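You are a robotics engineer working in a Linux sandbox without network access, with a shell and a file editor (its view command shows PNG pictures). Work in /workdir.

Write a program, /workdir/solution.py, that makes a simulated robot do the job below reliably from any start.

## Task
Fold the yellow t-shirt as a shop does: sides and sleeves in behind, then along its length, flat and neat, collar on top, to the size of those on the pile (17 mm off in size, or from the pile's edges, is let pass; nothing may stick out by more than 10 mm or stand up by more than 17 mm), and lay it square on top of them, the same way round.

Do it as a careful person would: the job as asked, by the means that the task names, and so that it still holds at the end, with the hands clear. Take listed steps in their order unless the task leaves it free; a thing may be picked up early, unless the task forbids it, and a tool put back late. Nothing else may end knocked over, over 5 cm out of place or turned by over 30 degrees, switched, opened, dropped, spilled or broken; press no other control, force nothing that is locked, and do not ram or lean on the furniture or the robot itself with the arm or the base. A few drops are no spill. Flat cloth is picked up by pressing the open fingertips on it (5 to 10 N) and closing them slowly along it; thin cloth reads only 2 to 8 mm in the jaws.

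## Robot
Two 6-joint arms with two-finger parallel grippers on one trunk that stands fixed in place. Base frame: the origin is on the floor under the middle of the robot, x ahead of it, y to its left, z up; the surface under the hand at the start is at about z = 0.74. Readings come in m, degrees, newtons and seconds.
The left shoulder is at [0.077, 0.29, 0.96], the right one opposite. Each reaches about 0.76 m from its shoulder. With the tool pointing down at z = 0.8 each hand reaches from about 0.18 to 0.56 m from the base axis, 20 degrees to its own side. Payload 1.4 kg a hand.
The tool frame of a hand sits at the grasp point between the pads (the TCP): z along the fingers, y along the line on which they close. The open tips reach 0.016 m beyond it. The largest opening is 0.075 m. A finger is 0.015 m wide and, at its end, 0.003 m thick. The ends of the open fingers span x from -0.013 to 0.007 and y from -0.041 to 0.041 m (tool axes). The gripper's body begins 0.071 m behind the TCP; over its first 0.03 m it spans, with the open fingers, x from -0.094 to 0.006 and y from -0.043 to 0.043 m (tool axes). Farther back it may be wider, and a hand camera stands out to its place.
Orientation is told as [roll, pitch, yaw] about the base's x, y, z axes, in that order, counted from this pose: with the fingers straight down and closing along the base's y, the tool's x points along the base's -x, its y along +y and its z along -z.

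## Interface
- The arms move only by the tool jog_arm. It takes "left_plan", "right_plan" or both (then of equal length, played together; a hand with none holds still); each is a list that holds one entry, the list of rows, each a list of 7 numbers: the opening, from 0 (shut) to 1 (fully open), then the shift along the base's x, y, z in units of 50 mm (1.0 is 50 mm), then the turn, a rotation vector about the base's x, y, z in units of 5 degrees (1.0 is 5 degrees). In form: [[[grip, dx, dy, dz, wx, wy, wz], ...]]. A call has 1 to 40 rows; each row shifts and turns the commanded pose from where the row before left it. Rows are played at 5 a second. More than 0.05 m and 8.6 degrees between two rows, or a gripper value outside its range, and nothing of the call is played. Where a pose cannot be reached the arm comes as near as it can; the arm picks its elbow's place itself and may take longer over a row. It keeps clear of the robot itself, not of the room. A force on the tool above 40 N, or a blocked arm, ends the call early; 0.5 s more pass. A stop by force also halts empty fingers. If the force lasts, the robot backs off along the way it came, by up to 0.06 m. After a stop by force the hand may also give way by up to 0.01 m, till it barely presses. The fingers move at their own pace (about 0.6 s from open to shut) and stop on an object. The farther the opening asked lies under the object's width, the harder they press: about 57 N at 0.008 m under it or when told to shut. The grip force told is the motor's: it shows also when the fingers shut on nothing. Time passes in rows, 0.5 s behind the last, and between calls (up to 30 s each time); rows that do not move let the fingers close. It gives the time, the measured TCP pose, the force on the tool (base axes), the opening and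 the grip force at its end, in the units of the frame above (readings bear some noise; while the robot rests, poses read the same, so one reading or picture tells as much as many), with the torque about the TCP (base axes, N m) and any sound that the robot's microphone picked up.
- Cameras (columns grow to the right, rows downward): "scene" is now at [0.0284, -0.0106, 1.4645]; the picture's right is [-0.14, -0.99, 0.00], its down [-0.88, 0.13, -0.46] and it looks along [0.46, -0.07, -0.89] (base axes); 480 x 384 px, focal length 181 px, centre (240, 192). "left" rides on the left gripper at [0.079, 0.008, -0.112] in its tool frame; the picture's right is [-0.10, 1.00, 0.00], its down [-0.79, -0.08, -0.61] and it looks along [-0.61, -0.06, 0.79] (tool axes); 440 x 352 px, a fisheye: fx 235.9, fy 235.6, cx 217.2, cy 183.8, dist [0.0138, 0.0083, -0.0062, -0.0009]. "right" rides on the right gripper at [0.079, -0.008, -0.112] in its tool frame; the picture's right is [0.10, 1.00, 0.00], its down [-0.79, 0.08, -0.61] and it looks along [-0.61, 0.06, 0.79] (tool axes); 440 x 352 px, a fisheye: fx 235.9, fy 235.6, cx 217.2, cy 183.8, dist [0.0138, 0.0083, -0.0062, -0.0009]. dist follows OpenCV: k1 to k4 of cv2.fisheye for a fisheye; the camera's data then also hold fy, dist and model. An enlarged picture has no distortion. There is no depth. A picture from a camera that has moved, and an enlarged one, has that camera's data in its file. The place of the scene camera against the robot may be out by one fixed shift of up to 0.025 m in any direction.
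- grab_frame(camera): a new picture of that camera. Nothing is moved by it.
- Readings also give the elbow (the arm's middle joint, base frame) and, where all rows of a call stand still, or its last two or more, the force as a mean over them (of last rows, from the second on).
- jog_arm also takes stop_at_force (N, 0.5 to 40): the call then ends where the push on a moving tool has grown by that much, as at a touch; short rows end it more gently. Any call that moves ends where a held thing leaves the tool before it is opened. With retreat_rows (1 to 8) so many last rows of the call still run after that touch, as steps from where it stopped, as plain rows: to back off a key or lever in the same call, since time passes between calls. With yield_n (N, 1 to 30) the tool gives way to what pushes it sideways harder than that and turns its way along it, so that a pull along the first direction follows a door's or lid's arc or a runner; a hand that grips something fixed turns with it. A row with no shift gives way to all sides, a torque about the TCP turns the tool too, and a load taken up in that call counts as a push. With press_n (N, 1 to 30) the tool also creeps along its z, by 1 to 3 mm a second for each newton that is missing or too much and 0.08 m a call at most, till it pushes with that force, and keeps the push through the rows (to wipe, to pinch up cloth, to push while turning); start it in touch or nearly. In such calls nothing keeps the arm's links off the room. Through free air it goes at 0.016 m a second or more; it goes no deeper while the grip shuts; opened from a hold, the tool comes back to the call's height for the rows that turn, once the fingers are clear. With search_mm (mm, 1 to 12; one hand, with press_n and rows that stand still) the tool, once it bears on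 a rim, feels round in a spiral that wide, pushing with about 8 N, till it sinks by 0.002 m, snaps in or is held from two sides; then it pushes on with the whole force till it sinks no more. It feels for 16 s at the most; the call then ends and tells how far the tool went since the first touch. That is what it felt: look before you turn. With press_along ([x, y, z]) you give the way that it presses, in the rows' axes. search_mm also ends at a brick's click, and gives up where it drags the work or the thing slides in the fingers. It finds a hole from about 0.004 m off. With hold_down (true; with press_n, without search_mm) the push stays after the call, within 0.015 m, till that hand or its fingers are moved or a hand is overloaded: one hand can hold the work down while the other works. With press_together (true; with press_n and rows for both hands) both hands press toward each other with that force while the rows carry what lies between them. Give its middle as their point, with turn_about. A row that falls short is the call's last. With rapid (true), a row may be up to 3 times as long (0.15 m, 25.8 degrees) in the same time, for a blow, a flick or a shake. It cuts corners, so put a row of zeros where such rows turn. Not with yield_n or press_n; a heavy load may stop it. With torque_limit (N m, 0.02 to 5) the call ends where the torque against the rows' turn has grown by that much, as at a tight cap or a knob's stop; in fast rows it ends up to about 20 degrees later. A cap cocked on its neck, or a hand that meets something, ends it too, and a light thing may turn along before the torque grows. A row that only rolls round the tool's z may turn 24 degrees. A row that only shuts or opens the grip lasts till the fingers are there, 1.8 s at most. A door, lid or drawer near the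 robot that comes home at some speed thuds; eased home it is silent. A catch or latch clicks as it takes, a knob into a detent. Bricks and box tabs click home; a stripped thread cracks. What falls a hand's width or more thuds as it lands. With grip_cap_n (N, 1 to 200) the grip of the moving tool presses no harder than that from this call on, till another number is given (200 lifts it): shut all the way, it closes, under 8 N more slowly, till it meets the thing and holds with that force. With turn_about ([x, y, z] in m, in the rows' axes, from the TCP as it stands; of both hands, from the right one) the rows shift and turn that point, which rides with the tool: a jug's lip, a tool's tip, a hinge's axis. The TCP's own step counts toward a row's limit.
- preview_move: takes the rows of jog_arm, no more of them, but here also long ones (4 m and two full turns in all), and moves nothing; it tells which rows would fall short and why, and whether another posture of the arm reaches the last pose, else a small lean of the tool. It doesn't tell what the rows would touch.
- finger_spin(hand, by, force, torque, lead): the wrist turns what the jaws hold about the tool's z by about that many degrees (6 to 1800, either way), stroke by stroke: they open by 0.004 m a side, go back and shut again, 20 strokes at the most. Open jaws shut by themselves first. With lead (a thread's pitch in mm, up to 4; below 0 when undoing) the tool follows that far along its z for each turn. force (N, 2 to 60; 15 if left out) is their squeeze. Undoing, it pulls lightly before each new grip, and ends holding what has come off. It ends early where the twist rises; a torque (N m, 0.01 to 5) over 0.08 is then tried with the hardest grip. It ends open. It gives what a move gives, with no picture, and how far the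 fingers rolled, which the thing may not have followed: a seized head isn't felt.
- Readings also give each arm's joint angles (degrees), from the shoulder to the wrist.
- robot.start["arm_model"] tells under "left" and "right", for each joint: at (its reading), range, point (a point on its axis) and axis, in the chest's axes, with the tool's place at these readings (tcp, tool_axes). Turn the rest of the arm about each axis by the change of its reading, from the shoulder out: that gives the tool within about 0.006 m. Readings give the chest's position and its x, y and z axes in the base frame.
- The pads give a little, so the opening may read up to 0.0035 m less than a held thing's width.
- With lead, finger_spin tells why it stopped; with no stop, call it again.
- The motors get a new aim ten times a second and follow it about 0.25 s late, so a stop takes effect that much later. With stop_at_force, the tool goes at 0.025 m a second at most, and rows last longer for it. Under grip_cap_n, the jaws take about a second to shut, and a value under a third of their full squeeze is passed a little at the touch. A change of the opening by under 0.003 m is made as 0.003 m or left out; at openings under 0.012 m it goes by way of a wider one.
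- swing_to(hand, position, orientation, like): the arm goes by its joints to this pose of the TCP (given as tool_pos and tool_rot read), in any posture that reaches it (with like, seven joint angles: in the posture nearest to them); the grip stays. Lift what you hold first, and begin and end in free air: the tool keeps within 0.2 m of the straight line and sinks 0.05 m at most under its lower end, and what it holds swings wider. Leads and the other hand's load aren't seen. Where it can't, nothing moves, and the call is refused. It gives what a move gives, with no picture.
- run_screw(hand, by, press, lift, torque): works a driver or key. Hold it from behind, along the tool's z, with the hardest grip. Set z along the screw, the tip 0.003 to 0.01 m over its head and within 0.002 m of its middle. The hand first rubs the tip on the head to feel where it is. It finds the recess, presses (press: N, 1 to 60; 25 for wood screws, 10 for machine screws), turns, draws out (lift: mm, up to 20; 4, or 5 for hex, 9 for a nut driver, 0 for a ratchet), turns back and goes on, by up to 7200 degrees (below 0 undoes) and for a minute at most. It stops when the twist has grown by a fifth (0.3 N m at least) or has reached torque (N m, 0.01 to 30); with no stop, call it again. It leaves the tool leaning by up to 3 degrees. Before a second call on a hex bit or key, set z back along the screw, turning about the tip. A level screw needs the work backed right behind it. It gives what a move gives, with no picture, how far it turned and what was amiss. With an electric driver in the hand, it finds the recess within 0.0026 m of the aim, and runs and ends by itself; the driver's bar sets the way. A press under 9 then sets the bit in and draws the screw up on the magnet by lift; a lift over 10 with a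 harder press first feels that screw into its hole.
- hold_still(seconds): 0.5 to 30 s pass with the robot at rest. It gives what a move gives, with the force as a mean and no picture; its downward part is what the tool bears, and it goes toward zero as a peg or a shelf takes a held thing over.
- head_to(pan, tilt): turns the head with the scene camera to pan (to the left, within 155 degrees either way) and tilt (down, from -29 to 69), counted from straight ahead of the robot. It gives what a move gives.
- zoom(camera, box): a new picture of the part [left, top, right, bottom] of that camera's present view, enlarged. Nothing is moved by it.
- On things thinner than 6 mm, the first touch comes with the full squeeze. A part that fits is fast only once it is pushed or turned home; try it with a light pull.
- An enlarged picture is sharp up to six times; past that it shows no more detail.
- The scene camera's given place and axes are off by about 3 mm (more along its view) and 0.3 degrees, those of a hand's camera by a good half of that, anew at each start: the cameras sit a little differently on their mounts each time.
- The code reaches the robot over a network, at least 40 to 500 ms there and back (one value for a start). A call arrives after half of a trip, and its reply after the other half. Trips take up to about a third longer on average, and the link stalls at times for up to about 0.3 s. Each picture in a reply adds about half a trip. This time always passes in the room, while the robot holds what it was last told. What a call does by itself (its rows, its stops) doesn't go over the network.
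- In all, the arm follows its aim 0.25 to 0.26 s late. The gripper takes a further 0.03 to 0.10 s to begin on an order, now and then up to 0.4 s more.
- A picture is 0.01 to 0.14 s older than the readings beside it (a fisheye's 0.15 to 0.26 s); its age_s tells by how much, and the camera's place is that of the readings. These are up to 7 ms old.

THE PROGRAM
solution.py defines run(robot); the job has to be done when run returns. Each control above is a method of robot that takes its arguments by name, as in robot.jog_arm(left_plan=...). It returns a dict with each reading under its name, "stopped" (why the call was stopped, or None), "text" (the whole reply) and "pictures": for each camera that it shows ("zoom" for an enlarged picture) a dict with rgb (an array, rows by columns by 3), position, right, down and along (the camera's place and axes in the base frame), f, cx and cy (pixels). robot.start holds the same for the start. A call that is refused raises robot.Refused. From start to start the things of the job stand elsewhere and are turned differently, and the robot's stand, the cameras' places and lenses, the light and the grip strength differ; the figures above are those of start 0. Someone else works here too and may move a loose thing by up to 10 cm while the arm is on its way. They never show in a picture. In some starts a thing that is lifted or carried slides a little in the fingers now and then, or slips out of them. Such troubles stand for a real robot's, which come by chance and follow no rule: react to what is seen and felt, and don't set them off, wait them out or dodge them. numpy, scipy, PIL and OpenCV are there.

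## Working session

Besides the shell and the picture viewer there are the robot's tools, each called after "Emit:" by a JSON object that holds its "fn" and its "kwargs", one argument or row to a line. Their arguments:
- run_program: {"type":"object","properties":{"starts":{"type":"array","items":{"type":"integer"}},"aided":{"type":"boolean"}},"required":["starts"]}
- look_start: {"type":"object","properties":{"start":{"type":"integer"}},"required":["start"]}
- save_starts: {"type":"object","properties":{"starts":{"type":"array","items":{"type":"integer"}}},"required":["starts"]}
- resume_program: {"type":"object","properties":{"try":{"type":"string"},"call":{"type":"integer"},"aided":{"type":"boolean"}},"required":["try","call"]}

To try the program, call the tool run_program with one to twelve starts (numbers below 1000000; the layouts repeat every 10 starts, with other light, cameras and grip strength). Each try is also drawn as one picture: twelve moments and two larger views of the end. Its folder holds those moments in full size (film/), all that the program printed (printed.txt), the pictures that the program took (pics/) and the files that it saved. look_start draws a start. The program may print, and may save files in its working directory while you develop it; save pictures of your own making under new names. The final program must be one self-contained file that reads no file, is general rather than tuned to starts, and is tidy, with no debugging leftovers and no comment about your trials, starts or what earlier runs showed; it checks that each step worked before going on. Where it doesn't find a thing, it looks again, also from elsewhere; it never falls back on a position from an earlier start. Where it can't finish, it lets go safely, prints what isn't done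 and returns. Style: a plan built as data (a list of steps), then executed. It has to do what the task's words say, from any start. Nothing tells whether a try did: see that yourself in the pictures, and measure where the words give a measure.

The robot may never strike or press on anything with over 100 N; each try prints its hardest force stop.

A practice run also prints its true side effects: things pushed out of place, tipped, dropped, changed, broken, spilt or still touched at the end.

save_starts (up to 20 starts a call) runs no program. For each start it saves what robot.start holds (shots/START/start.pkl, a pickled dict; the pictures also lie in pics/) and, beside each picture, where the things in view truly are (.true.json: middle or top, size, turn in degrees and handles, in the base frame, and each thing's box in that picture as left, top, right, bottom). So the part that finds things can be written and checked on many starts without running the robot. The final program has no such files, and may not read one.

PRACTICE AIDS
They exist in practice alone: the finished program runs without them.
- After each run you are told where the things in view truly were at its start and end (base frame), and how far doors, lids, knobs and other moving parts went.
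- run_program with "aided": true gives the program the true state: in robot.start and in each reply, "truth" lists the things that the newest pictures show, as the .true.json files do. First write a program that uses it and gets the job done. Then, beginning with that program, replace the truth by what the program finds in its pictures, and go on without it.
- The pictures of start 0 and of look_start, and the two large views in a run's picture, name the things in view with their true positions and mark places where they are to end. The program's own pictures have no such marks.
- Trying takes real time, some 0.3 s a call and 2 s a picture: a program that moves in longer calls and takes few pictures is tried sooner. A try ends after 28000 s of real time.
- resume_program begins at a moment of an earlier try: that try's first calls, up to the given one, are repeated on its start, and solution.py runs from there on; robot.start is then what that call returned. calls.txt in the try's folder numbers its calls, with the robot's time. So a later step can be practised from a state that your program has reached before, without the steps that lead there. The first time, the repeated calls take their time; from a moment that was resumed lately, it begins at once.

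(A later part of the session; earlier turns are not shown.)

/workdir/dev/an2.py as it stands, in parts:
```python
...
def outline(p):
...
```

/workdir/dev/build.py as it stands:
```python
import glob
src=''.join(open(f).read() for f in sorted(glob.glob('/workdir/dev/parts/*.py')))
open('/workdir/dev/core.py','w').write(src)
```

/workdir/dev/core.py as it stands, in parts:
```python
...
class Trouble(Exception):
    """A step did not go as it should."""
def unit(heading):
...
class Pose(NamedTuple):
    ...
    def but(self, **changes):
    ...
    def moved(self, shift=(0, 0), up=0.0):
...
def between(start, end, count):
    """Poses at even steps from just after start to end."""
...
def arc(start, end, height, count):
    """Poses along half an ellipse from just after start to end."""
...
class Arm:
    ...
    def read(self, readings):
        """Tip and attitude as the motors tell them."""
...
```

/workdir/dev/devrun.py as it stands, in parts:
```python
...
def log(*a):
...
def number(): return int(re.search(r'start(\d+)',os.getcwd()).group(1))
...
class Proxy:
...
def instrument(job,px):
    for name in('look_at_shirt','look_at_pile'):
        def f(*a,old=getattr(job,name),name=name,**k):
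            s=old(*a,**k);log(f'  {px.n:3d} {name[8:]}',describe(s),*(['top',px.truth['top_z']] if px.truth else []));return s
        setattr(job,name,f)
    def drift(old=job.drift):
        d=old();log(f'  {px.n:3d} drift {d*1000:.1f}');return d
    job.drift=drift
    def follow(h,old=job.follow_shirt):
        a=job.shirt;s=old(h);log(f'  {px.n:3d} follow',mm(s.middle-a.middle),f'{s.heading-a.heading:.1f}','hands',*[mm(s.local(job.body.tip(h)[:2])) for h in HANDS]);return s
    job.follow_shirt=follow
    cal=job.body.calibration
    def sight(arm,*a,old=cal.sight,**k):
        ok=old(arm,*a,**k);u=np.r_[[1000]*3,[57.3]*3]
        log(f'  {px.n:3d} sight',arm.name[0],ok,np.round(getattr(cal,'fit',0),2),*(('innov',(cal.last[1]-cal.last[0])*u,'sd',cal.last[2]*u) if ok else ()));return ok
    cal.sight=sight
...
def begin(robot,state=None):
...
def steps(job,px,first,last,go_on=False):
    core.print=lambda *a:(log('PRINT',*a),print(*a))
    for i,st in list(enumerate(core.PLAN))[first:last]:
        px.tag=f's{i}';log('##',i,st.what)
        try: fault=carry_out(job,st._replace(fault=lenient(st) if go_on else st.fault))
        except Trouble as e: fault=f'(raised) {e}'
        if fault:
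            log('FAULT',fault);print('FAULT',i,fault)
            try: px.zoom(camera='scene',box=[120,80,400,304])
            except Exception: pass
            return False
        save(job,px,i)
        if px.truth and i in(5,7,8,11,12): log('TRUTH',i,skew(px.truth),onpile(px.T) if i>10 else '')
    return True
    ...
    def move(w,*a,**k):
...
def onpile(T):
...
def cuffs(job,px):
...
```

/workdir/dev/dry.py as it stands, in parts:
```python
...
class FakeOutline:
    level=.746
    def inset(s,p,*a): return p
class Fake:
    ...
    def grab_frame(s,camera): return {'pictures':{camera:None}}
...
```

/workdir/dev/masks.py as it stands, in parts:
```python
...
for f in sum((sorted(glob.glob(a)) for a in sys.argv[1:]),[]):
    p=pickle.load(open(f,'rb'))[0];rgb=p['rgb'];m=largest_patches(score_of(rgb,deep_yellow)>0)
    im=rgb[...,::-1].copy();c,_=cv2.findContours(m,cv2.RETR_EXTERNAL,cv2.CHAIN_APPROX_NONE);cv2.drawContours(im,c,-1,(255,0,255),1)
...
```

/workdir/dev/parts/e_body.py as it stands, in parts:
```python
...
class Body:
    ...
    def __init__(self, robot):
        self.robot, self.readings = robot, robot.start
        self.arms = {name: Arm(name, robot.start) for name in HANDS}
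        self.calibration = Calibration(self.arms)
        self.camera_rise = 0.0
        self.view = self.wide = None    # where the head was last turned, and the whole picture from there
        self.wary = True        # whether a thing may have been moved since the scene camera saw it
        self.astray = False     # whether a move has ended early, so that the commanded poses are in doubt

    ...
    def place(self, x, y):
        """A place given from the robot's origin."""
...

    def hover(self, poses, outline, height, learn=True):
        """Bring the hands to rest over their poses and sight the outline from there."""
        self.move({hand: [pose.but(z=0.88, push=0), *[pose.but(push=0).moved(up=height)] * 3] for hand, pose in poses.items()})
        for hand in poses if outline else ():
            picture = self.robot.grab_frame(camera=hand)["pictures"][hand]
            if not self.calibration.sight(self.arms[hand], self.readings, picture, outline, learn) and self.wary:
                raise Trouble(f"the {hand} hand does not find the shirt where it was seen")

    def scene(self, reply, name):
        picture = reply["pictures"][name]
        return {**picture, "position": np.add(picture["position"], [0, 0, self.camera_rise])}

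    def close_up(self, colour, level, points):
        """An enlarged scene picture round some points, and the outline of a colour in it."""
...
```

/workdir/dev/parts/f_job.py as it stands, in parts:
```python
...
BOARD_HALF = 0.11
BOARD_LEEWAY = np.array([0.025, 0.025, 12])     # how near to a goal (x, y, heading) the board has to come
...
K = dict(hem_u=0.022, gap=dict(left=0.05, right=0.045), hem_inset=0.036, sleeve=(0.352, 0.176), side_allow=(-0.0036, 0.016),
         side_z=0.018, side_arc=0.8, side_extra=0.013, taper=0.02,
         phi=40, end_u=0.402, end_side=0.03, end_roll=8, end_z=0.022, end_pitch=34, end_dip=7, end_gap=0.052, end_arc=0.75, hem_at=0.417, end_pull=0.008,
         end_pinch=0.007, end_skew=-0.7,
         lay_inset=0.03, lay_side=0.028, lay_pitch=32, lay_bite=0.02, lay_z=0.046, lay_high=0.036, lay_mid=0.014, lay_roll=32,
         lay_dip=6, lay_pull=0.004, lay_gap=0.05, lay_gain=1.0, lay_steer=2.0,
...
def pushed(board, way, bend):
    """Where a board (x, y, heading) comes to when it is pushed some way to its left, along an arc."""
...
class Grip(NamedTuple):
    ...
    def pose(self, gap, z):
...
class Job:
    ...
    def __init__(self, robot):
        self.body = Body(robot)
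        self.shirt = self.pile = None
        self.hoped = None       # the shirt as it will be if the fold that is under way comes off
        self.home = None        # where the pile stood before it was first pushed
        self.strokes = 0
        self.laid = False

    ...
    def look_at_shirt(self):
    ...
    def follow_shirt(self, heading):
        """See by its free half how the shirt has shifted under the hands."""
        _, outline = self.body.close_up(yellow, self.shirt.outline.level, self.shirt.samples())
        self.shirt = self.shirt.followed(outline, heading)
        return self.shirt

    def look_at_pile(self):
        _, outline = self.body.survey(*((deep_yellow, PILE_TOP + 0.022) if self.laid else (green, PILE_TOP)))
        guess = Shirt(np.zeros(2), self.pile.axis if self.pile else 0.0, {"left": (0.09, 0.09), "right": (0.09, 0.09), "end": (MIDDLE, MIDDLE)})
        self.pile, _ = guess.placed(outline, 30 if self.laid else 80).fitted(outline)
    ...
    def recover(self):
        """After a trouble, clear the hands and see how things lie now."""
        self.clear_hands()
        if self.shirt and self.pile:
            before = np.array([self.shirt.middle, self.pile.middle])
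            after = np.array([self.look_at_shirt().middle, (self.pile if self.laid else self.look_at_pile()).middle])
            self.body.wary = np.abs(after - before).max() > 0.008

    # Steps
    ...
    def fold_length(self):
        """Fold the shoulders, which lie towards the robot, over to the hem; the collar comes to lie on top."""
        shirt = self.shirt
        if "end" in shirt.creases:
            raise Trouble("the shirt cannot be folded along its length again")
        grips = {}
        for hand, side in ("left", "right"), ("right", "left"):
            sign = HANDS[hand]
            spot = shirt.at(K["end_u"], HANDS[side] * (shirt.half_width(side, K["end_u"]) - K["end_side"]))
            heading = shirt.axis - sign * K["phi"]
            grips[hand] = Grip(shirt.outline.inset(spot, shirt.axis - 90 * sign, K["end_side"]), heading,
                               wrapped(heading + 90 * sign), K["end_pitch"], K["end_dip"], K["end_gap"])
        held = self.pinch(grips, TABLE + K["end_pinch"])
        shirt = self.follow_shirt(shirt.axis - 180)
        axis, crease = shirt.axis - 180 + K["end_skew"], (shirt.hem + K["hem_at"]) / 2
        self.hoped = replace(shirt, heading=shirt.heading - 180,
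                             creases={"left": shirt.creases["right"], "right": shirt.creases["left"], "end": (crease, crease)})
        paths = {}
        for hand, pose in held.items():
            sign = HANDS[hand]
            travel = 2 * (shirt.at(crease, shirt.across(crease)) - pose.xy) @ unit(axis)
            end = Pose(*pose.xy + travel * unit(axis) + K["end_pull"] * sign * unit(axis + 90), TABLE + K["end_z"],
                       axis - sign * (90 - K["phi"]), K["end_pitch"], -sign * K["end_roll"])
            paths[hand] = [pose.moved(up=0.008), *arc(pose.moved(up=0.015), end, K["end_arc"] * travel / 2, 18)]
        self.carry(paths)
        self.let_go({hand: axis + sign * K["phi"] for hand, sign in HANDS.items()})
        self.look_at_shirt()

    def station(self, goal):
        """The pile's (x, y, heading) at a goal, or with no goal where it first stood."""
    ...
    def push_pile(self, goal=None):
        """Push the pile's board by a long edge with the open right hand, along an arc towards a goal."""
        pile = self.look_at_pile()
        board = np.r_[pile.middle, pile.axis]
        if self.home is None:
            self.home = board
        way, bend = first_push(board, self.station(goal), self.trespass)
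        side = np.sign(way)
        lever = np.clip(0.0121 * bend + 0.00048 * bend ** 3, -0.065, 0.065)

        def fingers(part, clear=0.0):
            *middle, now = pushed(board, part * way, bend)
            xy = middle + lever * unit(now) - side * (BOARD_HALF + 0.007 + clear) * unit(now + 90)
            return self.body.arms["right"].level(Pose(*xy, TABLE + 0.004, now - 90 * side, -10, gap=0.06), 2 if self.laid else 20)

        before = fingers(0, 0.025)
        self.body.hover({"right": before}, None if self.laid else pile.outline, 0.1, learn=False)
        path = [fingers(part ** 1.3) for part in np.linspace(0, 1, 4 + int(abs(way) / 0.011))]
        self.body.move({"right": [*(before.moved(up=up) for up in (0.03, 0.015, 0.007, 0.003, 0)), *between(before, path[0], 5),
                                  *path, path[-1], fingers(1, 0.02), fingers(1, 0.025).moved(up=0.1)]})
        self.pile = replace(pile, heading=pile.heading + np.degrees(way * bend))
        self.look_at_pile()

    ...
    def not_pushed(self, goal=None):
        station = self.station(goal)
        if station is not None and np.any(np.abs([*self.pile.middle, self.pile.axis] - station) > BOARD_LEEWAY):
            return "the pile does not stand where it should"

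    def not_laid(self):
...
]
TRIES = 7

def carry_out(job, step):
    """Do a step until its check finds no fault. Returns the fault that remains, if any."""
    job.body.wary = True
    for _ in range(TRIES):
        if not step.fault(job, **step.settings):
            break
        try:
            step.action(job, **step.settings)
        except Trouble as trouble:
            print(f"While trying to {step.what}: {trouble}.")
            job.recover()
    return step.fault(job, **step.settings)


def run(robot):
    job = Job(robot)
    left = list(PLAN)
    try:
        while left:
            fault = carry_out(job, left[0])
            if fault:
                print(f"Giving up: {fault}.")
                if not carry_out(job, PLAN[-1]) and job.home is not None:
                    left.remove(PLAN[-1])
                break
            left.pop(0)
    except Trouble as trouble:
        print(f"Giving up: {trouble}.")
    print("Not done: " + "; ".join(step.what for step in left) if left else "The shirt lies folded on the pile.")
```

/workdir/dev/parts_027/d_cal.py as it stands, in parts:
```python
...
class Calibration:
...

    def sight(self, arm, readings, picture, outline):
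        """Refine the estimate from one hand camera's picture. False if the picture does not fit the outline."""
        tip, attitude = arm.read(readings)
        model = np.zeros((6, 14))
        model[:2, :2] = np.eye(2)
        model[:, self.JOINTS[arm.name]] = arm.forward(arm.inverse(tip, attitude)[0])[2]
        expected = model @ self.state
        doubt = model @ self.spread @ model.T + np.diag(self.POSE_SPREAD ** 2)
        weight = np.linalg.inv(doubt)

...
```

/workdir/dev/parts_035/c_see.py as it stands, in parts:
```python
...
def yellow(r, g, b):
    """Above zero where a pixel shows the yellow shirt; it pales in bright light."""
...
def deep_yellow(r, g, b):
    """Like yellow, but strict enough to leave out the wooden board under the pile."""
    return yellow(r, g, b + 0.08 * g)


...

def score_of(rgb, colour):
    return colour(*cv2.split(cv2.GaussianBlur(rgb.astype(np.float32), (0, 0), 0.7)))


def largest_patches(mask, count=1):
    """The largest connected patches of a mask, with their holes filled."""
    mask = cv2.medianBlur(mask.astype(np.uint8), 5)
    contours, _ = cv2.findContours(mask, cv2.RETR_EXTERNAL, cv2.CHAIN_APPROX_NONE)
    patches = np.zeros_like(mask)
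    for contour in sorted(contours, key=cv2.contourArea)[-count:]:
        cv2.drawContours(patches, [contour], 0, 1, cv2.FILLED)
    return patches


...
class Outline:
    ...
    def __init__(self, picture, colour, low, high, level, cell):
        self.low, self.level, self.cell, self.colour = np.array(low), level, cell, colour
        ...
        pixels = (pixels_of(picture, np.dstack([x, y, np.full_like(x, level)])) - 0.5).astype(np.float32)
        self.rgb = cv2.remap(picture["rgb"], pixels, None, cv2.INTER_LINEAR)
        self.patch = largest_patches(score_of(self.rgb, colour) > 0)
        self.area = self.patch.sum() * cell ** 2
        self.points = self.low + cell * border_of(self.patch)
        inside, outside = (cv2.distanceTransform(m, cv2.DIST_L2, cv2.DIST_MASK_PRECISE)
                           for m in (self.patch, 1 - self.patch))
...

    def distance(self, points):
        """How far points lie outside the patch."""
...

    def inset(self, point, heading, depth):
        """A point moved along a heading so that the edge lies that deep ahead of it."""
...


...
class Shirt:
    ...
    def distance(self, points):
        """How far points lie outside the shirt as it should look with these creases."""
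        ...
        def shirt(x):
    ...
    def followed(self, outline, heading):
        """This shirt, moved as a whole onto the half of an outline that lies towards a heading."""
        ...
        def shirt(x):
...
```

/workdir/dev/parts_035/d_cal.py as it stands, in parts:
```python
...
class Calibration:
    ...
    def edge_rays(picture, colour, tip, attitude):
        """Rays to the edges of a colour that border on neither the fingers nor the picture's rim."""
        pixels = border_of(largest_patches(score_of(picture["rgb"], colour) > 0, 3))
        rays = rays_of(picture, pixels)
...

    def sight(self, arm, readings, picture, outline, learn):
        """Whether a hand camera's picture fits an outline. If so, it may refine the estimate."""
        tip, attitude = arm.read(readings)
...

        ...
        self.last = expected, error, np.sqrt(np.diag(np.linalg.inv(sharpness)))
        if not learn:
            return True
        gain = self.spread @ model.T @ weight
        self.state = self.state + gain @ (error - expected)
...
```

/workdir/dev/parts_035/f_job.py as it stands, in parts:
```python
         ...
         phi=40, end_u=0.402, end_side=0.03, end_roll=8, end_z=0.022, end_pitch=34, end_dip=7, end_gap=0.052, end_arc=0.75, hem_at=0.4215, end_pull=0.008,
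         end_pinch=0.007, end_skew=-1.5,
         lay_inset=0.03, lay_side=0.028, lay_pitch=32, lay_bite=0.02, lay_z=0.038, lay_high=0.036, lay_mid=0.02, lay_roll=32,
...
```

```bash
cd /workdir && python - <<'EOF'
def sub(f,a,b):
    s=open(f).read();assert s.count(a)==1,(f,a,s.count(a));open(f,'w').write(s.replace(a,b))
C='dev/parts/c_see.py';D='dev/parts/d_cal.py';E='dev/parts/e_body.py';F='dev/parts/f_job.py'
sub(C,'''    return yellow(r, g, b + 0.08 * g)''','''    return np.minimum(yellow(r, g, b + 0.08 * g), g - 45)''')
sub(C,'''        self.rgb = cv2.remap(picture["rgb"], pixels, None, cv2.INTER_LINEAR)
        self.patch = largest_patches(score_of(self.rgb, colour) > 0)
''','''        self.rgb = cv2.remap(picture["rgb"], pixels, None, cv2.INTER_LINEAR)
        self.mask = mask_of(self.rgb, colour)
        self.patch = largest_patches(self.mask)
''')
sub(C,'''def score_of(rgb, colour):
    return colour(*cv2.split(cv2.GaussianBlur(rgb.astype(np.float32), (0, 0), 0.7)))
''','''def mask_of(rgb, colour):
    score = colour(*cv2.split(cv2.GaussianBlur(rgb.astype(np.float32), (0, 0), 0.7)))
    return cv2.medianBlur((score > 0).astype(np.uint8), 5)
''')
sub(C,'''    mask = cv2.medianBlur(mask.astype(np.uint8), 5)
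    contours''','''    contours''')
sub(C,'''    def inset(self''','''    def area_beyond(self, other):
        """How much of the colour, in any patch, lies well outside another outline."""
        spots = self.low + self.cell * np.argwhere(self.mask)[:, ::-1]
        return np.sum(other.distance(spots) > 0.006) * self.cell ** 2

    def inset(self''')
sub(D,'score_of(picture["rgb"], colour) > 0','mask_of(picture["rgb"], colour)')
sub(D,'''    def sight(self, arm, readings, picture, outline, learn):
        """Whether a hand camera's picture fits an outline. If so, it may refine the estimate."""''','''    def sight(self, arm, readings, picture, outline):
        """Refine the estimate by a hand camera's picture, provided that this fits the outline."""''')
sub(D,'''        if not learn:
            return True
''','')
sub(E,'''        self.wary = True        # whether a thing may have been moved since the scene camera saw it
''','')
s=open(E).read();i=s.index('    def hover(');j=s.index('    def scene(')
open(E,'w').write(s[:i]+'''    def hover(self, poses, outline, height):
        """Bring the hands to rest over their poses, and see that the thing with this outline is still in its place."""
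        self.move({hand: [pose.but(z=0.88, push=0), *[pose.but(push=0).moved(up=height)] * 3] for hand, pose in poses.items()})
        _, now = self.close_up(green if outline.colour is green else deep_yellow, outline.level, outline.points)
        self.beyond = now.area_beyond(outline), now.mask.sum() * 1e-6
        if now.area_beyond(outline) > 2e-4 or now.area < 0.001:
            raise Trouble("something has been moved")
        for hand in poses if outline.colour is yellow else ():
            self.calibration.sight(self.arms[hand], self.readings, self.robot.grab_frame(camera=hand)["pictures"][hand], outline)

'''+s[j:])
sub(F,'''        if self.shirt and self.pile:
            before = np.array([self.shirt.middle, self.pile.middle])
            after = np.array([self.look_at_shirt().middle, (self.pile if self.laid else self.look_at_pile()).middle])
            self.body.wary = np.abs(after - before).max() > 0.008
''','''        if self.shirt and self.pile:
            self.look_at_shirt()
            self.look_at_pile()
''')
sub(F,'''    job.body.wary = True
''','')
sub(F,'''        self.shirt = self.shirt.followed(outline, heading)
        return self.shirt
''','''        shirt = self.shirt.followed(outline, heading)
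        if np.linalg.norm(shirt.middle - self.shirt.middle) > 0.035:
            raise Trouble("the shirt has been moved")
        self.shirt = shirt
        return shirt
''')
sub(F,'''        self.home = None        # where the pile stood before it was first pushed
''','''        self.home = None        # where the pile stood before it was first pushed
        self.pushed = False
''')
sub(F,'''        if self.home is None:
            self.home = board
''','''        if not self.pushed:
            self.home = board
''')
sub(F,'''(BOARD_HALF + 0.007 + clear)''','''(BOARD_HALF + clear)''')
sub(F,'''now - 90 * side, -10, gap=0.06)''','''now - 90 * side, -2, gap=0.06)''')
sub(F,'''        before = fingers(0, 0.025)
        self.body.hover({"right": before}, None if self.laid else pile.outline, 0.1, learn=False)
''','''        before = fingers(0, 0.036)
        self.body.hover({"right": before}, pile.outline, 0.1)
        self.pushed = True
''')
sub(F,'''*between(before, path[0], 5),''','''*between(before, path[0], 7),''')
sub(F,'''fingers(1, 0.02), fingers(1, 0.025).moved(up=0.1)''','''fingers(1, 0.027), fingers(1, 0.034).moved(up=0.1)''')
sub(F,'''        station = self.station(goal)
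        if station is not None and np.any(np.abs([*self.pile.middle, self.pile.axis] - station) > BOARD_LEEWAY):
            return "the pile does not stand where it should"
''','''        if goal or self.pushed:
            *middle, heading = self.station(goal)
            if np.linalg.norm(self.pile.middle - middle) > 0.027 or abs(self.pile.axis - heading) > (12 if goal else 17):
                return "the pile does not stand where it should"
''')
sub(F,'and job.home is not None','and job.pushed')
sub(F,'TRIES = 7','TRIES = 9')
sub(F,'''            paths[hand] = [pose.moved(up=0.008), *arc(pose.moved(up=0.015), end, K["end_arc"] * travel / 2, 18)]
''','''            over = arc(pose.moved(up=0.015), end, K["end_arc"] * travel / 2, 18)
            paths[hand] = [pose.moved(up=0.008), *(p.moved(-K["end_in"] * sign * unit(axis + 90) * np.sin(np.pi * (k + 1) / 18) ** 2) for k, p in enumerate(over))]
''')
sub(F,'end_skew=-1.5' if 0 else 'end_skew=-0.7,','end_skew=-0.7, end_in=0.0,')
R='dev/devrun.py'
sub(R,'''    cal=job.body.calibration
''','''    def hover(*a,old=job.body.hover,**k):
        t=px.tag;px.tag=t+'h'
        try: return old(*a,**k)
        finally: px.tag=t;log(f'  {px.n:3d} beyond cm2',np.array(getattr(job.body,'beyond',0))*1e4)
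    job.body.hover=hover
    def fp(b,g,t,old=core.first_push):
        w,k=old(b,g,t);log(f'  {px.n:3d} plan way={w*1000:.0f} bend={k:.1f} from',b*[1e3,1e3,1],'to',pushed(b,w,k)*[1e3,1e3,1],'goal',g*[1e3,1e3,1]);return w,k
    core.first_push=fp
    cal=job.body.calibration
''')
sub(R,"onpile(px.T) if i>10 else '')","onpile(px.T) if i>10 else cuffs(job,px) if i==7 else '')")
sub('dev/dry.py','''    level=.746
''','''    level=.746;colour=yellow;points=None;area=1;mask=np.ones(1)
    def area_beyond(s,o): return 0
''')
EOF
sed -i 's/score_of(rgb,deep_yellow)>0/mask_of(rgb,deep_yellow)/' dev/masks.py
python dev/dry.py 'range(10)' 2>&1 | sed 's/np.float64//g' | tail -33; python dev/masks.py runs/036_start1080/s12_1{08,13}_zoom.pkl runs/036_start1081/s12_1{26,45}_zoom.pkl runs/036_start1086/s12_1{08,13}_zoom.pkl runs/036_start1087/s12_1{22,66}_zoom.pkl
```

```text
0 pushes [((0.19), (-0.2)), ((0.19), (-0.2))] end [4. 1. 2.] gap 38 None
0 pushes [((-0.19), (-0.2)), ((-0.19), (-0.2))] end [-0.  0.  0.] gap 39 None
1 pushes [((0.16), (-0.4)), ((0.16), (-0.2))] end [-8. -1. -3.] gap 49 None
1 pushes [((-0.16), (-0.3)), ((-0.16), (-0.3))] end [ 1.  0. -0.] gap 38 None
2 pushes [((0.2), (-0.3)), ((0.2), (-0.4))] end [4. 1. 2.] gap 37 None
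2 pushes [((-0.2), (-0.4)), ((-0.2), (-0.4))] end [-0.  0.  0.] gap 37 None
3 pushes [((0.17), (3.7)), ((0.14), (-1.8))] end [ 0. -0.  0.] gap 21 None
3 pushes [((-0.14), (-1.7)), ((-0.17), (3.7))] end [-0.  0.  0.] gap 13 None
4 pushes [((0.18), (3.1)), ((0.17), (-1.5))] end [ 0. -0.  0.] gap 28 None
4 pushes [((-0.17), (-1.5)), ((-0.18), (3.1))] end [-0.  0.  0.] gap 18 None
5 pushes [((0.16), (0.6)), ((0.17), (0.5))] end [5. 1. 2.] gap 37 None
5 pushes [((-0.16), (0.6)), ((-0.17), (0.6))] end [-1.  0.  0.] gap 37 None
6 pushes [((0.19), (3.7)), ((0.18), (-2.6))] end [ 0. -0.  0.] gap 17 None
6 pushes [((-0.18), (-2.6)), ((-0.19), (3.7))] end [-0.  0.  0.] gap 4 None
7 pushes [((0.16), (3.7)), ((-0.04), (-1.7)), ((0.15), (3.7)), ((0.15), (-3.4))] end [0. 0. 0.] gap 8 None
7 pushes [((-0.12), (-3.7)), ((-0.14), (3.7)), ((-0.14), (3.7))] end [-5. -3.  5.] gap -3 None
8 pushes [((0.19), (0.3)), ((0.19), (0.4))] end [-6. -1. -2.] gap 47 None
8 pushes [((-0.19), (0.3)), ((-0.19), (0.3))] end [ 1.  0. -0.] gap 38 None
9 pushes [((0.21), (-0.8)), ((0.21), (-0.7))] end [-2. -1. -1.] gap 46 None
9 pushes [((-0.21), (-0.8)), ((-0.21), (-0.8))] end [ 0.  0. -0.] gap 34 None
turn the shirt across the table : rplate=27#5 llean=-30#0 rlean=-23#0
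smooth the shirt : rpile=35#1 llean=-15#4 rlean=-24#4
fold the near side in : 
draw the shirt nearer : 
fold the far side in : llean=-2#0
turn the collar towards the robot : lJ6=9#0 rtable=30#0 rlean=-39#0
fold the shoulders over to the hem : lplate=26#0 ltable=25#0 rplate=26#0 rpile=10#3 rtable=29#1 llean=-18#1 rlean=-16#1
make room for the pile : ltable=27#0 rpile=19#1 rtable=14#0 llean=-18#0 rlean=-24#0
push the pile in front of the shirt : rpile=10#9 rJ4=12#1 rlean=-11#6
line the shirt up with the pile : ltable=25#8 rtable=12#0 llean=-18#8 rlean=-25#1
pull the shirt onto the pile : lplate=16#2 lpile=20#3 rpile=15#5 rtable=34#5 rlean=-7#5
push the pile back into its place : rpile=24#5 rJ6=6#9 rlean=-11#7
time 227.4
```

View /workdir/dev/m.png

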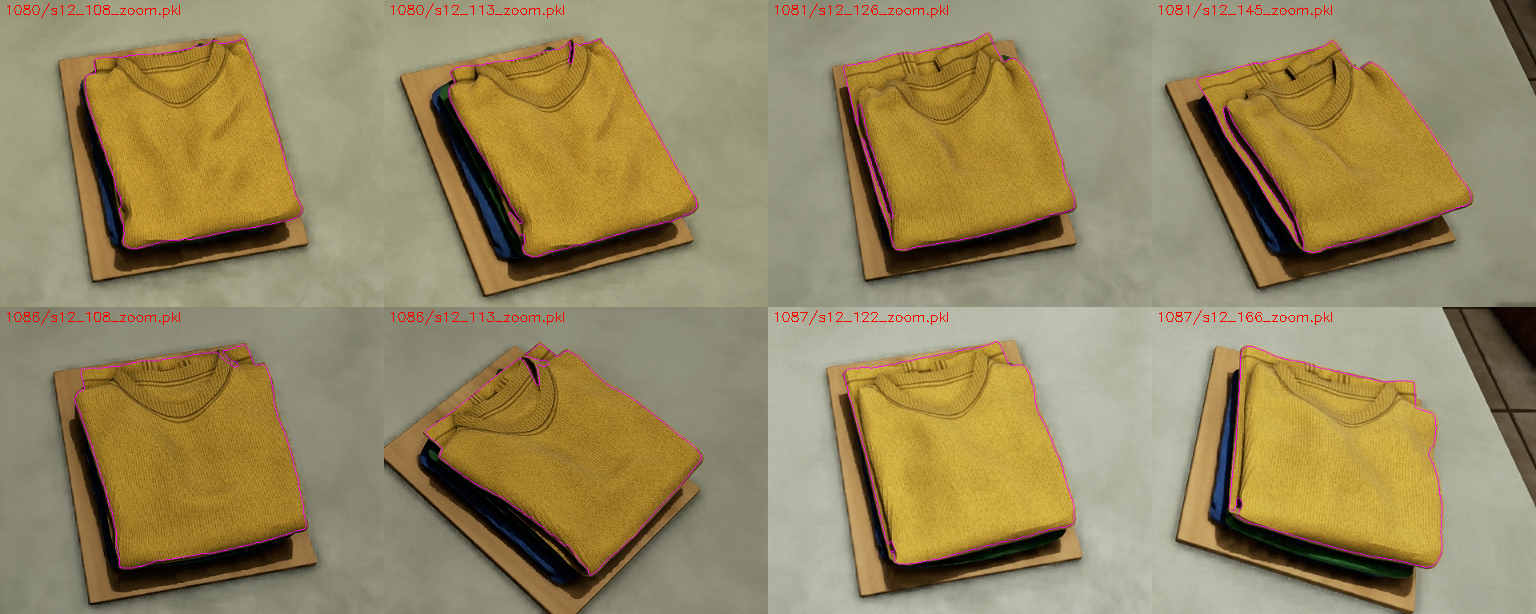

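```bash
cd /workdir && sed -i 's/ > 2e-4 or now.area < 0.001:/ > 2e-4:/' dev/parts/e_body.py && python dev/build.py && cat > solution.py <<'EOF'
import sys; sys.path.insert(0,'/workdir/dev')
from devrun import *
def run(robot):
    job,px=begin(robot);n=number()
    K.update(end_arc=.72,end_in=.012*(n%2))
    steps(job,px,0,13,go_on=True)
EOF
```

```text
(no output)
```

Emit:
{"fn": "run_program", "kwargs": {
  "starts": [1100,1101,1102,1103,1104,1105,1106,1107,1108,1109,1116,1117],
  "aided": true
}}

```text
start 1100: the program ran to its end; ended at 261 s after 121 calls; force stops 0; side effects: none; picture: runs/041_start1100/film.png
truly, at the start (base frame, m): yellow t-shirt middle [0.549, -0.022, 0.742], its own corners (two of the hem, then the upper outer ends) [[0.32, -0.191, 0.742], [0.316, 0.142, 0.742], [0.661, 0.232, 0.743], [0.667, -0.273, 0.743]], the middle of its top edge [0.752, -0.019, 0.742], 100% lying open; folded green t-shirt middle [0.484, -0.418, 0.78], turned -74.0 degrees; folded blue t-shirt middle [0.493, -0.406, 0.759], turned -76.0 degrees; linen board middle [0.487, -0.412, 0.744], turned -75.0 degrees
truly, at the end (base frame, m): yellow t-shirt middle [0.488, -0.422, 0.804], its own corners (two of the hem, then the upper outer ends) [[0.572, -0.376, 0.8], [0.583, -0.405, 0.8], [0.496, -0.457, 0.799], [0.482, -0.328, 0.796]], the middle of its top edge [0.592, -0.39, 0.795], 28% lying open; folded green t-shirt middle [0.498, -0.417, 0.78], turned -71.0 degrees; folded blue t-shirt middle [0.506, -0.407, 0.759], turned -74.0 degrees; linen board middle [0.501, -0.412, 0.744], turned -72.0 degrees

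start 1101: the program ran to its end; ended at 275 s after 147 calls; force stops 0; side effects: none; picture: runs/041_start1101/film.png
truly, at the start (base frame, m): yellow t-shirt middle [0.525, 0.045, 0.742], its own corners (two of the hem, then the upper outer ends) [[0.255, -0.048, 0.742], [0.351, 0.271, 0.742], [0.707, 0.254, 0.743], [0.563, -0.229, 0.743]], the middle of its top edge [0.719, -0.013, 0.742], 100% lying open; folded green t-shirt middle [0.436, -0.369, 0.78], turned -77.0 degrees; folded blue t-shirt middle [0.446, -0.356, 0.759], turned -79.0 degrees; linen board middle [0.44, -0.363, 0.744], turned -78.0 degrees
truly, at the end (base frame, m): yellow t-shirt middle [0.441, -0.364, 0.803], its own corners (two of the hem, then the upper outer ends) [[0.535, -0.312, 0.803], [0.54, -0.353, 0.8], [0.462, -0.395, 0.799], [0.432, -0.335, 0.801]], the middle of its top edge [0.544, -0.339, 0.8], 28% lying open; folded green t-shirt middle [0.452, -0.366, 0.78], turned -78.0 degrees; folded blue t-shirt middle [0.463, -0.354, 0.759], turned -81.0 degrees; linen board middle [0.456, -0.36, 0.744], turned -79.0 degrees

start 1102: the program ran to its end; ended at 239 s after 131 calls; force stops 0; side effects: none; picture: runs/041_start1102/film.png
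truly, at the start (base frame, m): yellow t-shirt middle [0.525, 0.061, 0.742], its own corners (two of the hem, then the upper outer ends) [[0.25, -0.014, 0.742], [0.366, 0.298, 0.742], [0.721, 0.257, 0.743], [0.544, -0.216, 0.743]], the middle of its top edge [0.715, -0.01, 0.742], 100% lying open; folded green t-shirt middle [0.503, -0.436, 0.78], turned -70.0 degrees; folded blue t-shirt middle [0.512, -0.427, 0.759], turned -73.0 degrees; linen board middle [0.506, -0.43, 0.744], turned -71.0 degrees
truly, at the end (base frame, m): yellow t-shirt middle [0.517, -0.434, 0.804], its own corners (two of the hem, then the upper outer ends) [[0.607, -0.376, 0.804], [0.611, -0.412, 0.8], [0.535, -0.493, 0.799], [0.486, -0.368, 0.799]], the middle of its top edge [0.61, -0.387, 0.804], 28% lying open; folded green t-shirt middle [0.529, -0.428, 0.78], turned -69.0 degrees; folded blue t-shirt middle [0.538, -0.419, 0.759], turned -71.0 degrees; linen board middle [0.534, -0.421, 0.744], turned -70.0 degrees

start 1103: the program ran to its end; ended at 237 s after 129 calls; force stops 0; side effects: none; picture: runs/041_start1103/film.png
truly, at the start (base frame, m): yellow t-shirt middle [0.497, 0.123, 0.742], its own corners (two of the hem, then the upper outer ends) [[0.274, -0.055, 0.742], [0.257, 0.278, 0.742], [0.599, 0.381, 0.743], [0.625, -0.123, 0.743]], the middle of its top edge [0.7, 0.134, 0.742], 100% lying open; folded green t-shirt middle [0.45, -0.359, 0.78], turned -103.0 degrees; folded blue t-shirt middle [0.46, -0.36, 0.759], turned -105.0 degrees; linen board middle [0.456, -0.356, 0.744], turned -104.0 degrees
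truly, at the end (base frame, m): yellow t-shirt middle [0.45, -0.353, 0.803], its own corners (two of the hem, then the upper outer ends) [[0.547, -0.364, 0.801], [0.543, -0.394, 0.801], [0.451, -0.371, 0.798], [0.484, -0.322, 0.8]], the middle of its top edge [0.554, -0.374, 0.8], 27% lying open; folded green t-shirt middle [0.449, -0.354, 0.78], turned -101.0 degrees; folded blue t-shirt middle [0.464, -0.357, 0.759], turned -104.0 degrees; linen board middle [0.46, -0.352, 0.744], turned -102.0 degrees

start 1104: the program ran to its end; ended at 220 s after 121 calls; force stops 0; side effects: none; picture: runs/041_start1104/film.png
truly, at the start (base frame, m): yellow t-shirt middle [0.497, 0.01, 0.742], its own corners (two of the hem, then the upper outer ends) [[0.29, -0.186, 0.742], [0.245, 0.144, 0.742], [0.577, 0.275, 0.743], [0.645, -0.225, 0.743]], the middle of its top edge [0.698, 0.037, 0.742], 100% lying open; folded green t-shirt middle [0.469, -0.4, 0.78], turned -98.0 degrees
truly, at the end (base frame, m): yellow t-shirt middle [0.473, -0.397, 0.804], its own corners (two of the hem, then the upper outer ends) [[0.578, -0.385, 0.8], [0.574, -0.424, 0.801], [0.476, -0.451, 0.8], [0.488, -0.353, 0.799]], the middle of its top edge [0.577, -0.411, 0.799], 27% lying open; folded green t-shirt middle [0.474, -0.398, 0.78], turned -96.0 degrees; folded blue t-shirt middle [0.494, -0.403, 0.759], turned -99.0 degrees; linen board middle [0.49, -0.396, 0.744], turned -98.0 degrees

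start 1105: the program ran to its end; ended at 289 s after 138 calls; force stops 0; side effects: none; picture: runs/041_start1105/film.png
truly, at the start (base frame, m): yellow t-shirt middle [0.465, 0.051, 0.742], its own corners (two of the hem, then the upper outer ends) [[0.186, -0.008, 0.742], [0.32, 0.296, 0.742], [0.671, 0.235, 0.743], [0.468, -0.227, 0.743]], the middle of its top edge [0.65, -0.031, 0.742], 100% lying open; folded green t-shirt middle [0.433, -0.383, 0.78], turned -89.0 degrees; folded blue t-shirt middle [0.443, -0.379, 0.759], turned -91.0 degrees; linen board middle [0.438, -0.378, 0.744], turned -90.0 degrees
truly, at the end (base frame, m): yellow t-shirt middle [0.435, -0.379, 0.803], its own corners (two of the hem, then the upper outer ends) [[0.534, -0.347, 0.803], [0.53, -0.383, 0.802], [0.45, -0.425, 0.799], [0.435, -0.338, 0.8]], the middle of its top edge [0.535, -0.37, 0.798], 27% lying open; folded green t-shirt middle [0.446, -0.382, 0.78], turned -87.0 degrees; folded blue t-shirt middle [0.461, -0.376, 0.759], turned -89.0 degrees; linen board middle [0.455, -0.377, 0.744], turned -88.0 degrees

start 1106: the program ran to its end; ended at 284 s after 132 calls; force stops 0; side effects: none; picture: runs/041_start1106/film.png
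truly, at the start (base frame, m): yellow t-shirt middle [0.473, 0.041, 0.742], its own corners (two of the hem, then the upper outer ends) [[0.267, -0.157, 0.742], [0.22, 0.173, 0.742], [0.551, 0.307, 0.743], [0.622, -0.193, 0.743]], the middle of its top edge [0.674, 0.07, 0.742], 100% lying open
truly, at the end (base frame, m): yellow t-shirt middle [0.507, -0.366, 0.804], its own corners (two of the hem, then the upper outer ends) [[0.615, -0.348, 0.803], [0.611, -0.372, 0.806], [0.498, -0.431, 0.808], [0.506, -0.322, 0.799]], the middle of its top edge [0.61, -0.365, 0.808], 26% lying open; folded green t-shirt middle [0.52, -0.366, 0.78], turned -89.0 degrees; folded blue t-shirt middle [0.53, -0.364, 0.759], turned -92.0 degrees; linen board middle [0.525, -0.364, 0.744], turned -91.0 degrees

start 1107: the program ran to its end; ended at 297 s after 153 calls; force stops 0; side effects: none; picture: runs/041_start1107/film.png
truly, at the start (base frame, m): yellow t-shirt middle [0.481, 0.055, 0.742], its own corners (two of the hem, then the upper outer ends) [[0.239, -0.095, 0.742], [0.262, 0.237, 0.742], [0.613, 0.298, 0.743], [0.578, -0.205, 0.743]], the middle of its top edge [0.683, 0.04, 0.742], 100% lying open; folded green t-shirt middle [0.473, -0.44, 0.78], turned -120.0 degrees; folded blue t-shirt middle [0.482, -0.436, 0.759], turned -122.0 degrees; linen board middle [0.48, -0.438, 0.744], turned -121.0 degrees
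truly, at the end (base frame, m): yellow t-shirt middle [0.478, -0.42, 0.804], its own corners (two of the hem, then the upper outer ends) [[0.566, -0.445, 0.803], [0.563, -0.468, 0.8], [0.45, -0.43, 0.798], [0.528, -0.37, 0.801]], the middle of its top edge [0.575, -0.461, 0.797], 26% lying open; folded green t-shirt middle [0.484, -0.42, 0.78], turned -113.0 degrees; folded blue t-shirt middle [0.498, -0.42, 0.759], turned -116.0 degrees; linen board middle [0.495, -0.427, 0.744], turned -114.0 degrees

start 1108: the program ran to its end; ended at 239 s after 139 calls; force stops 0; side effects: none; picture: runs/041_start1108/film.png
truly, at the start (base frame, m): yellow t-shirt middle [0.513, 0.041, 0.742], its own corners (two of the hem, then the upper outer ends) [[0.239, -0.039, 0.742], [0.35, 0.275, 0.742], [0.705, 0.24, 0.743], [0.537, -0.235, 0.743]], the middle of its top edge [0.704, -0.027, 0.742], 100% lying open; folded green t-shirt middle [0.412, -0.434, 0.78], turned -89.0 degrees; folded blue t-shirt middle [0.422, -0.43, 0.759], turned -92.0 degrees; linen board middle [0.417, -0.429, 0.744], turned -91.0 degrees
truly, at the end (base frame, m): yellow t-shirt middle [0.421, -0.433, 0.803], its own corners (two of the hem, then the upper outer ends) [[0.512, -0.425, 0.802], [0.519, -0.459, 0.801], [0.449, -0.479, 0.8], [0.415, -0.362, 0.802]], the middle of its top edge [0.526, -0.418, 0.803], 26% lying open; folded green t-shirt middle [0.428, -0.432, 0.78], turned -90.0 degrees; folded blue t-shirt middle [0.444, -0.428, 0.759], turned -92.0 degrees; linen board middle [0.439, -0.428, 0.744], turned -91.0 degrees

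start 1109: the program ran to its end; ended at 389 s after 202 calls; force stops 0; side effects: none; picture: runs/041_start1109/film.png
truly, at the start (base frame, m): yellow t-shirt middle [0.549, 0.052, 0.742], its own corners (two of the hem, then the upper outer ends) [[0.401, -0.193, 0.742], [0.27, 0.113, 0.742], [0.555, 0.329, 0.743], [0.753, -0.135, 0.743]], the middle of its top edge [0.735, 0.131, 0.742], 100% lying open; folded green t-shirt middle [0.514, -0.449, 0.78], turned -63.0 degrees; folded blue t-shirt middle [0.52, -0.445, 0.759], turned -65.0 degrees; linen board middle [0.516, -0.442, 0.744], turned -64.0 degrees
truly, at the end (base frame, m): yellow t-shirt middle [0.524, -0.438, 0.804], its own corners (two of the hem, then the upper outer ends) [[0.609, -0.387, 0.799], [0.622, -0.409, 0.8], [0.529, -0.47, 0.804], [0.54, -0.412, 0.799]], the middle of its top edge [0.619, -0.396, 0.8], 27% lying open; folded green t-shirt middle [0.525, -0.434, 0.78], turned -66.0 degrees; folded blue t-shirt middle [0.54, -0.425, 0.759], turned -68.0 degrees; linen board middle [0.538, -0.427, 0.744], turned -67.0 degrees

start 1116: the program ran to its end; ended at 243 s after 123 calls; force stops 0; side effects: none; picture: runs/041_start1116/film.png
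truly, at the start (base frame, m): yellow t-shirt middle [0.473, 0.041, 0.742], its own corners (two of the hem, then the upper outer ends) [[0.267, -0.157, 0.742], [0.22, 0.173, 0.742], [0.551, 0.307, 0.743], [0.622, -0.193, 0.743]], the middle of its top edge [0.674, 0.069, 0.742], 100% lying open; folded green t-shirt middle [0.513, -0.392, 0.78], turned -93.0 degrees; folded blue t-shirt middle [0.523, -0.392, 0.759], turned -96.0 degrees; linen board middle [0.518, -0.388, 0.744], turned -94.0 degrees
truly, at the end (base frame, m): yellow t-shirt middle [0.516, -0.387, 0.803], its own corners (two of the hem, then the upper outer ends) [[0.626, -0.355, 0.801], [0.624, -0.387, 0.8], [0.504, -0.425, 0.799], [0.524, -0.323, 0.801]], the middle of its top edge [0.614, -0.388, 0.801], 27% lying open; folded green t-shirt middle [0.528, -0.387, 0.78], turned -88.0 degrees; folded blue t-shirt middle [0.541, -0.383, 0.759], turned -90.0 degrees; linen board middle [0.536, -0.384, 0.744], turned -89.0 degrees

start 1117: the program ran to its end; ended at 286 s after 156 calls; force stops 0; side effects: none; picture: runs/041_start1117/film.png
truly, at the start (base frame, m): yellow t-shirt middle [0.481, 0.055, 0.742], its own corners (two of the hem, then the upper outer ends) [[0.239, -0.095, 0.742], [0.262, 0.237, 0.742], [0.613, 0.298, 0.743], [0.578, -0.205, 0.743]], the middle of its top edge [0.683, 0.041, 0.742], 100% lying open; folded green t-shirt middle [0.473, -0.439, 0.78], turned -120.0 degrees; folded blue t-shirt middle [0.482, -0.436, 0.759], turned -122.0 degrees; linen board middle [0.48, -0.438, 0.744], turned -121.0 degrees
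truly, at the end (base frame, m): yellow t-shirt middle [0.484, -0.42, 0.804], its own corners (two of the hem, then the upper outer ends) [[0.581, -0.438, 0.801], [0.57, -0.458, 0.799], [0.458, -0.464, 0.799], [0.511, -0.348, 0.799]], the middle of its top edge [0.584, -0.458, 0.797], 27% lying open; folded green t-shirt middle [0.496, -0.425, 0.78], turned -113.0 degrees; folded blue t-shirt middle [0.505, -0.421, 0.759], turned -116.0 degrees; linen board middle [0.502, -0.426, 0.744], turned -114.0 degrees
```

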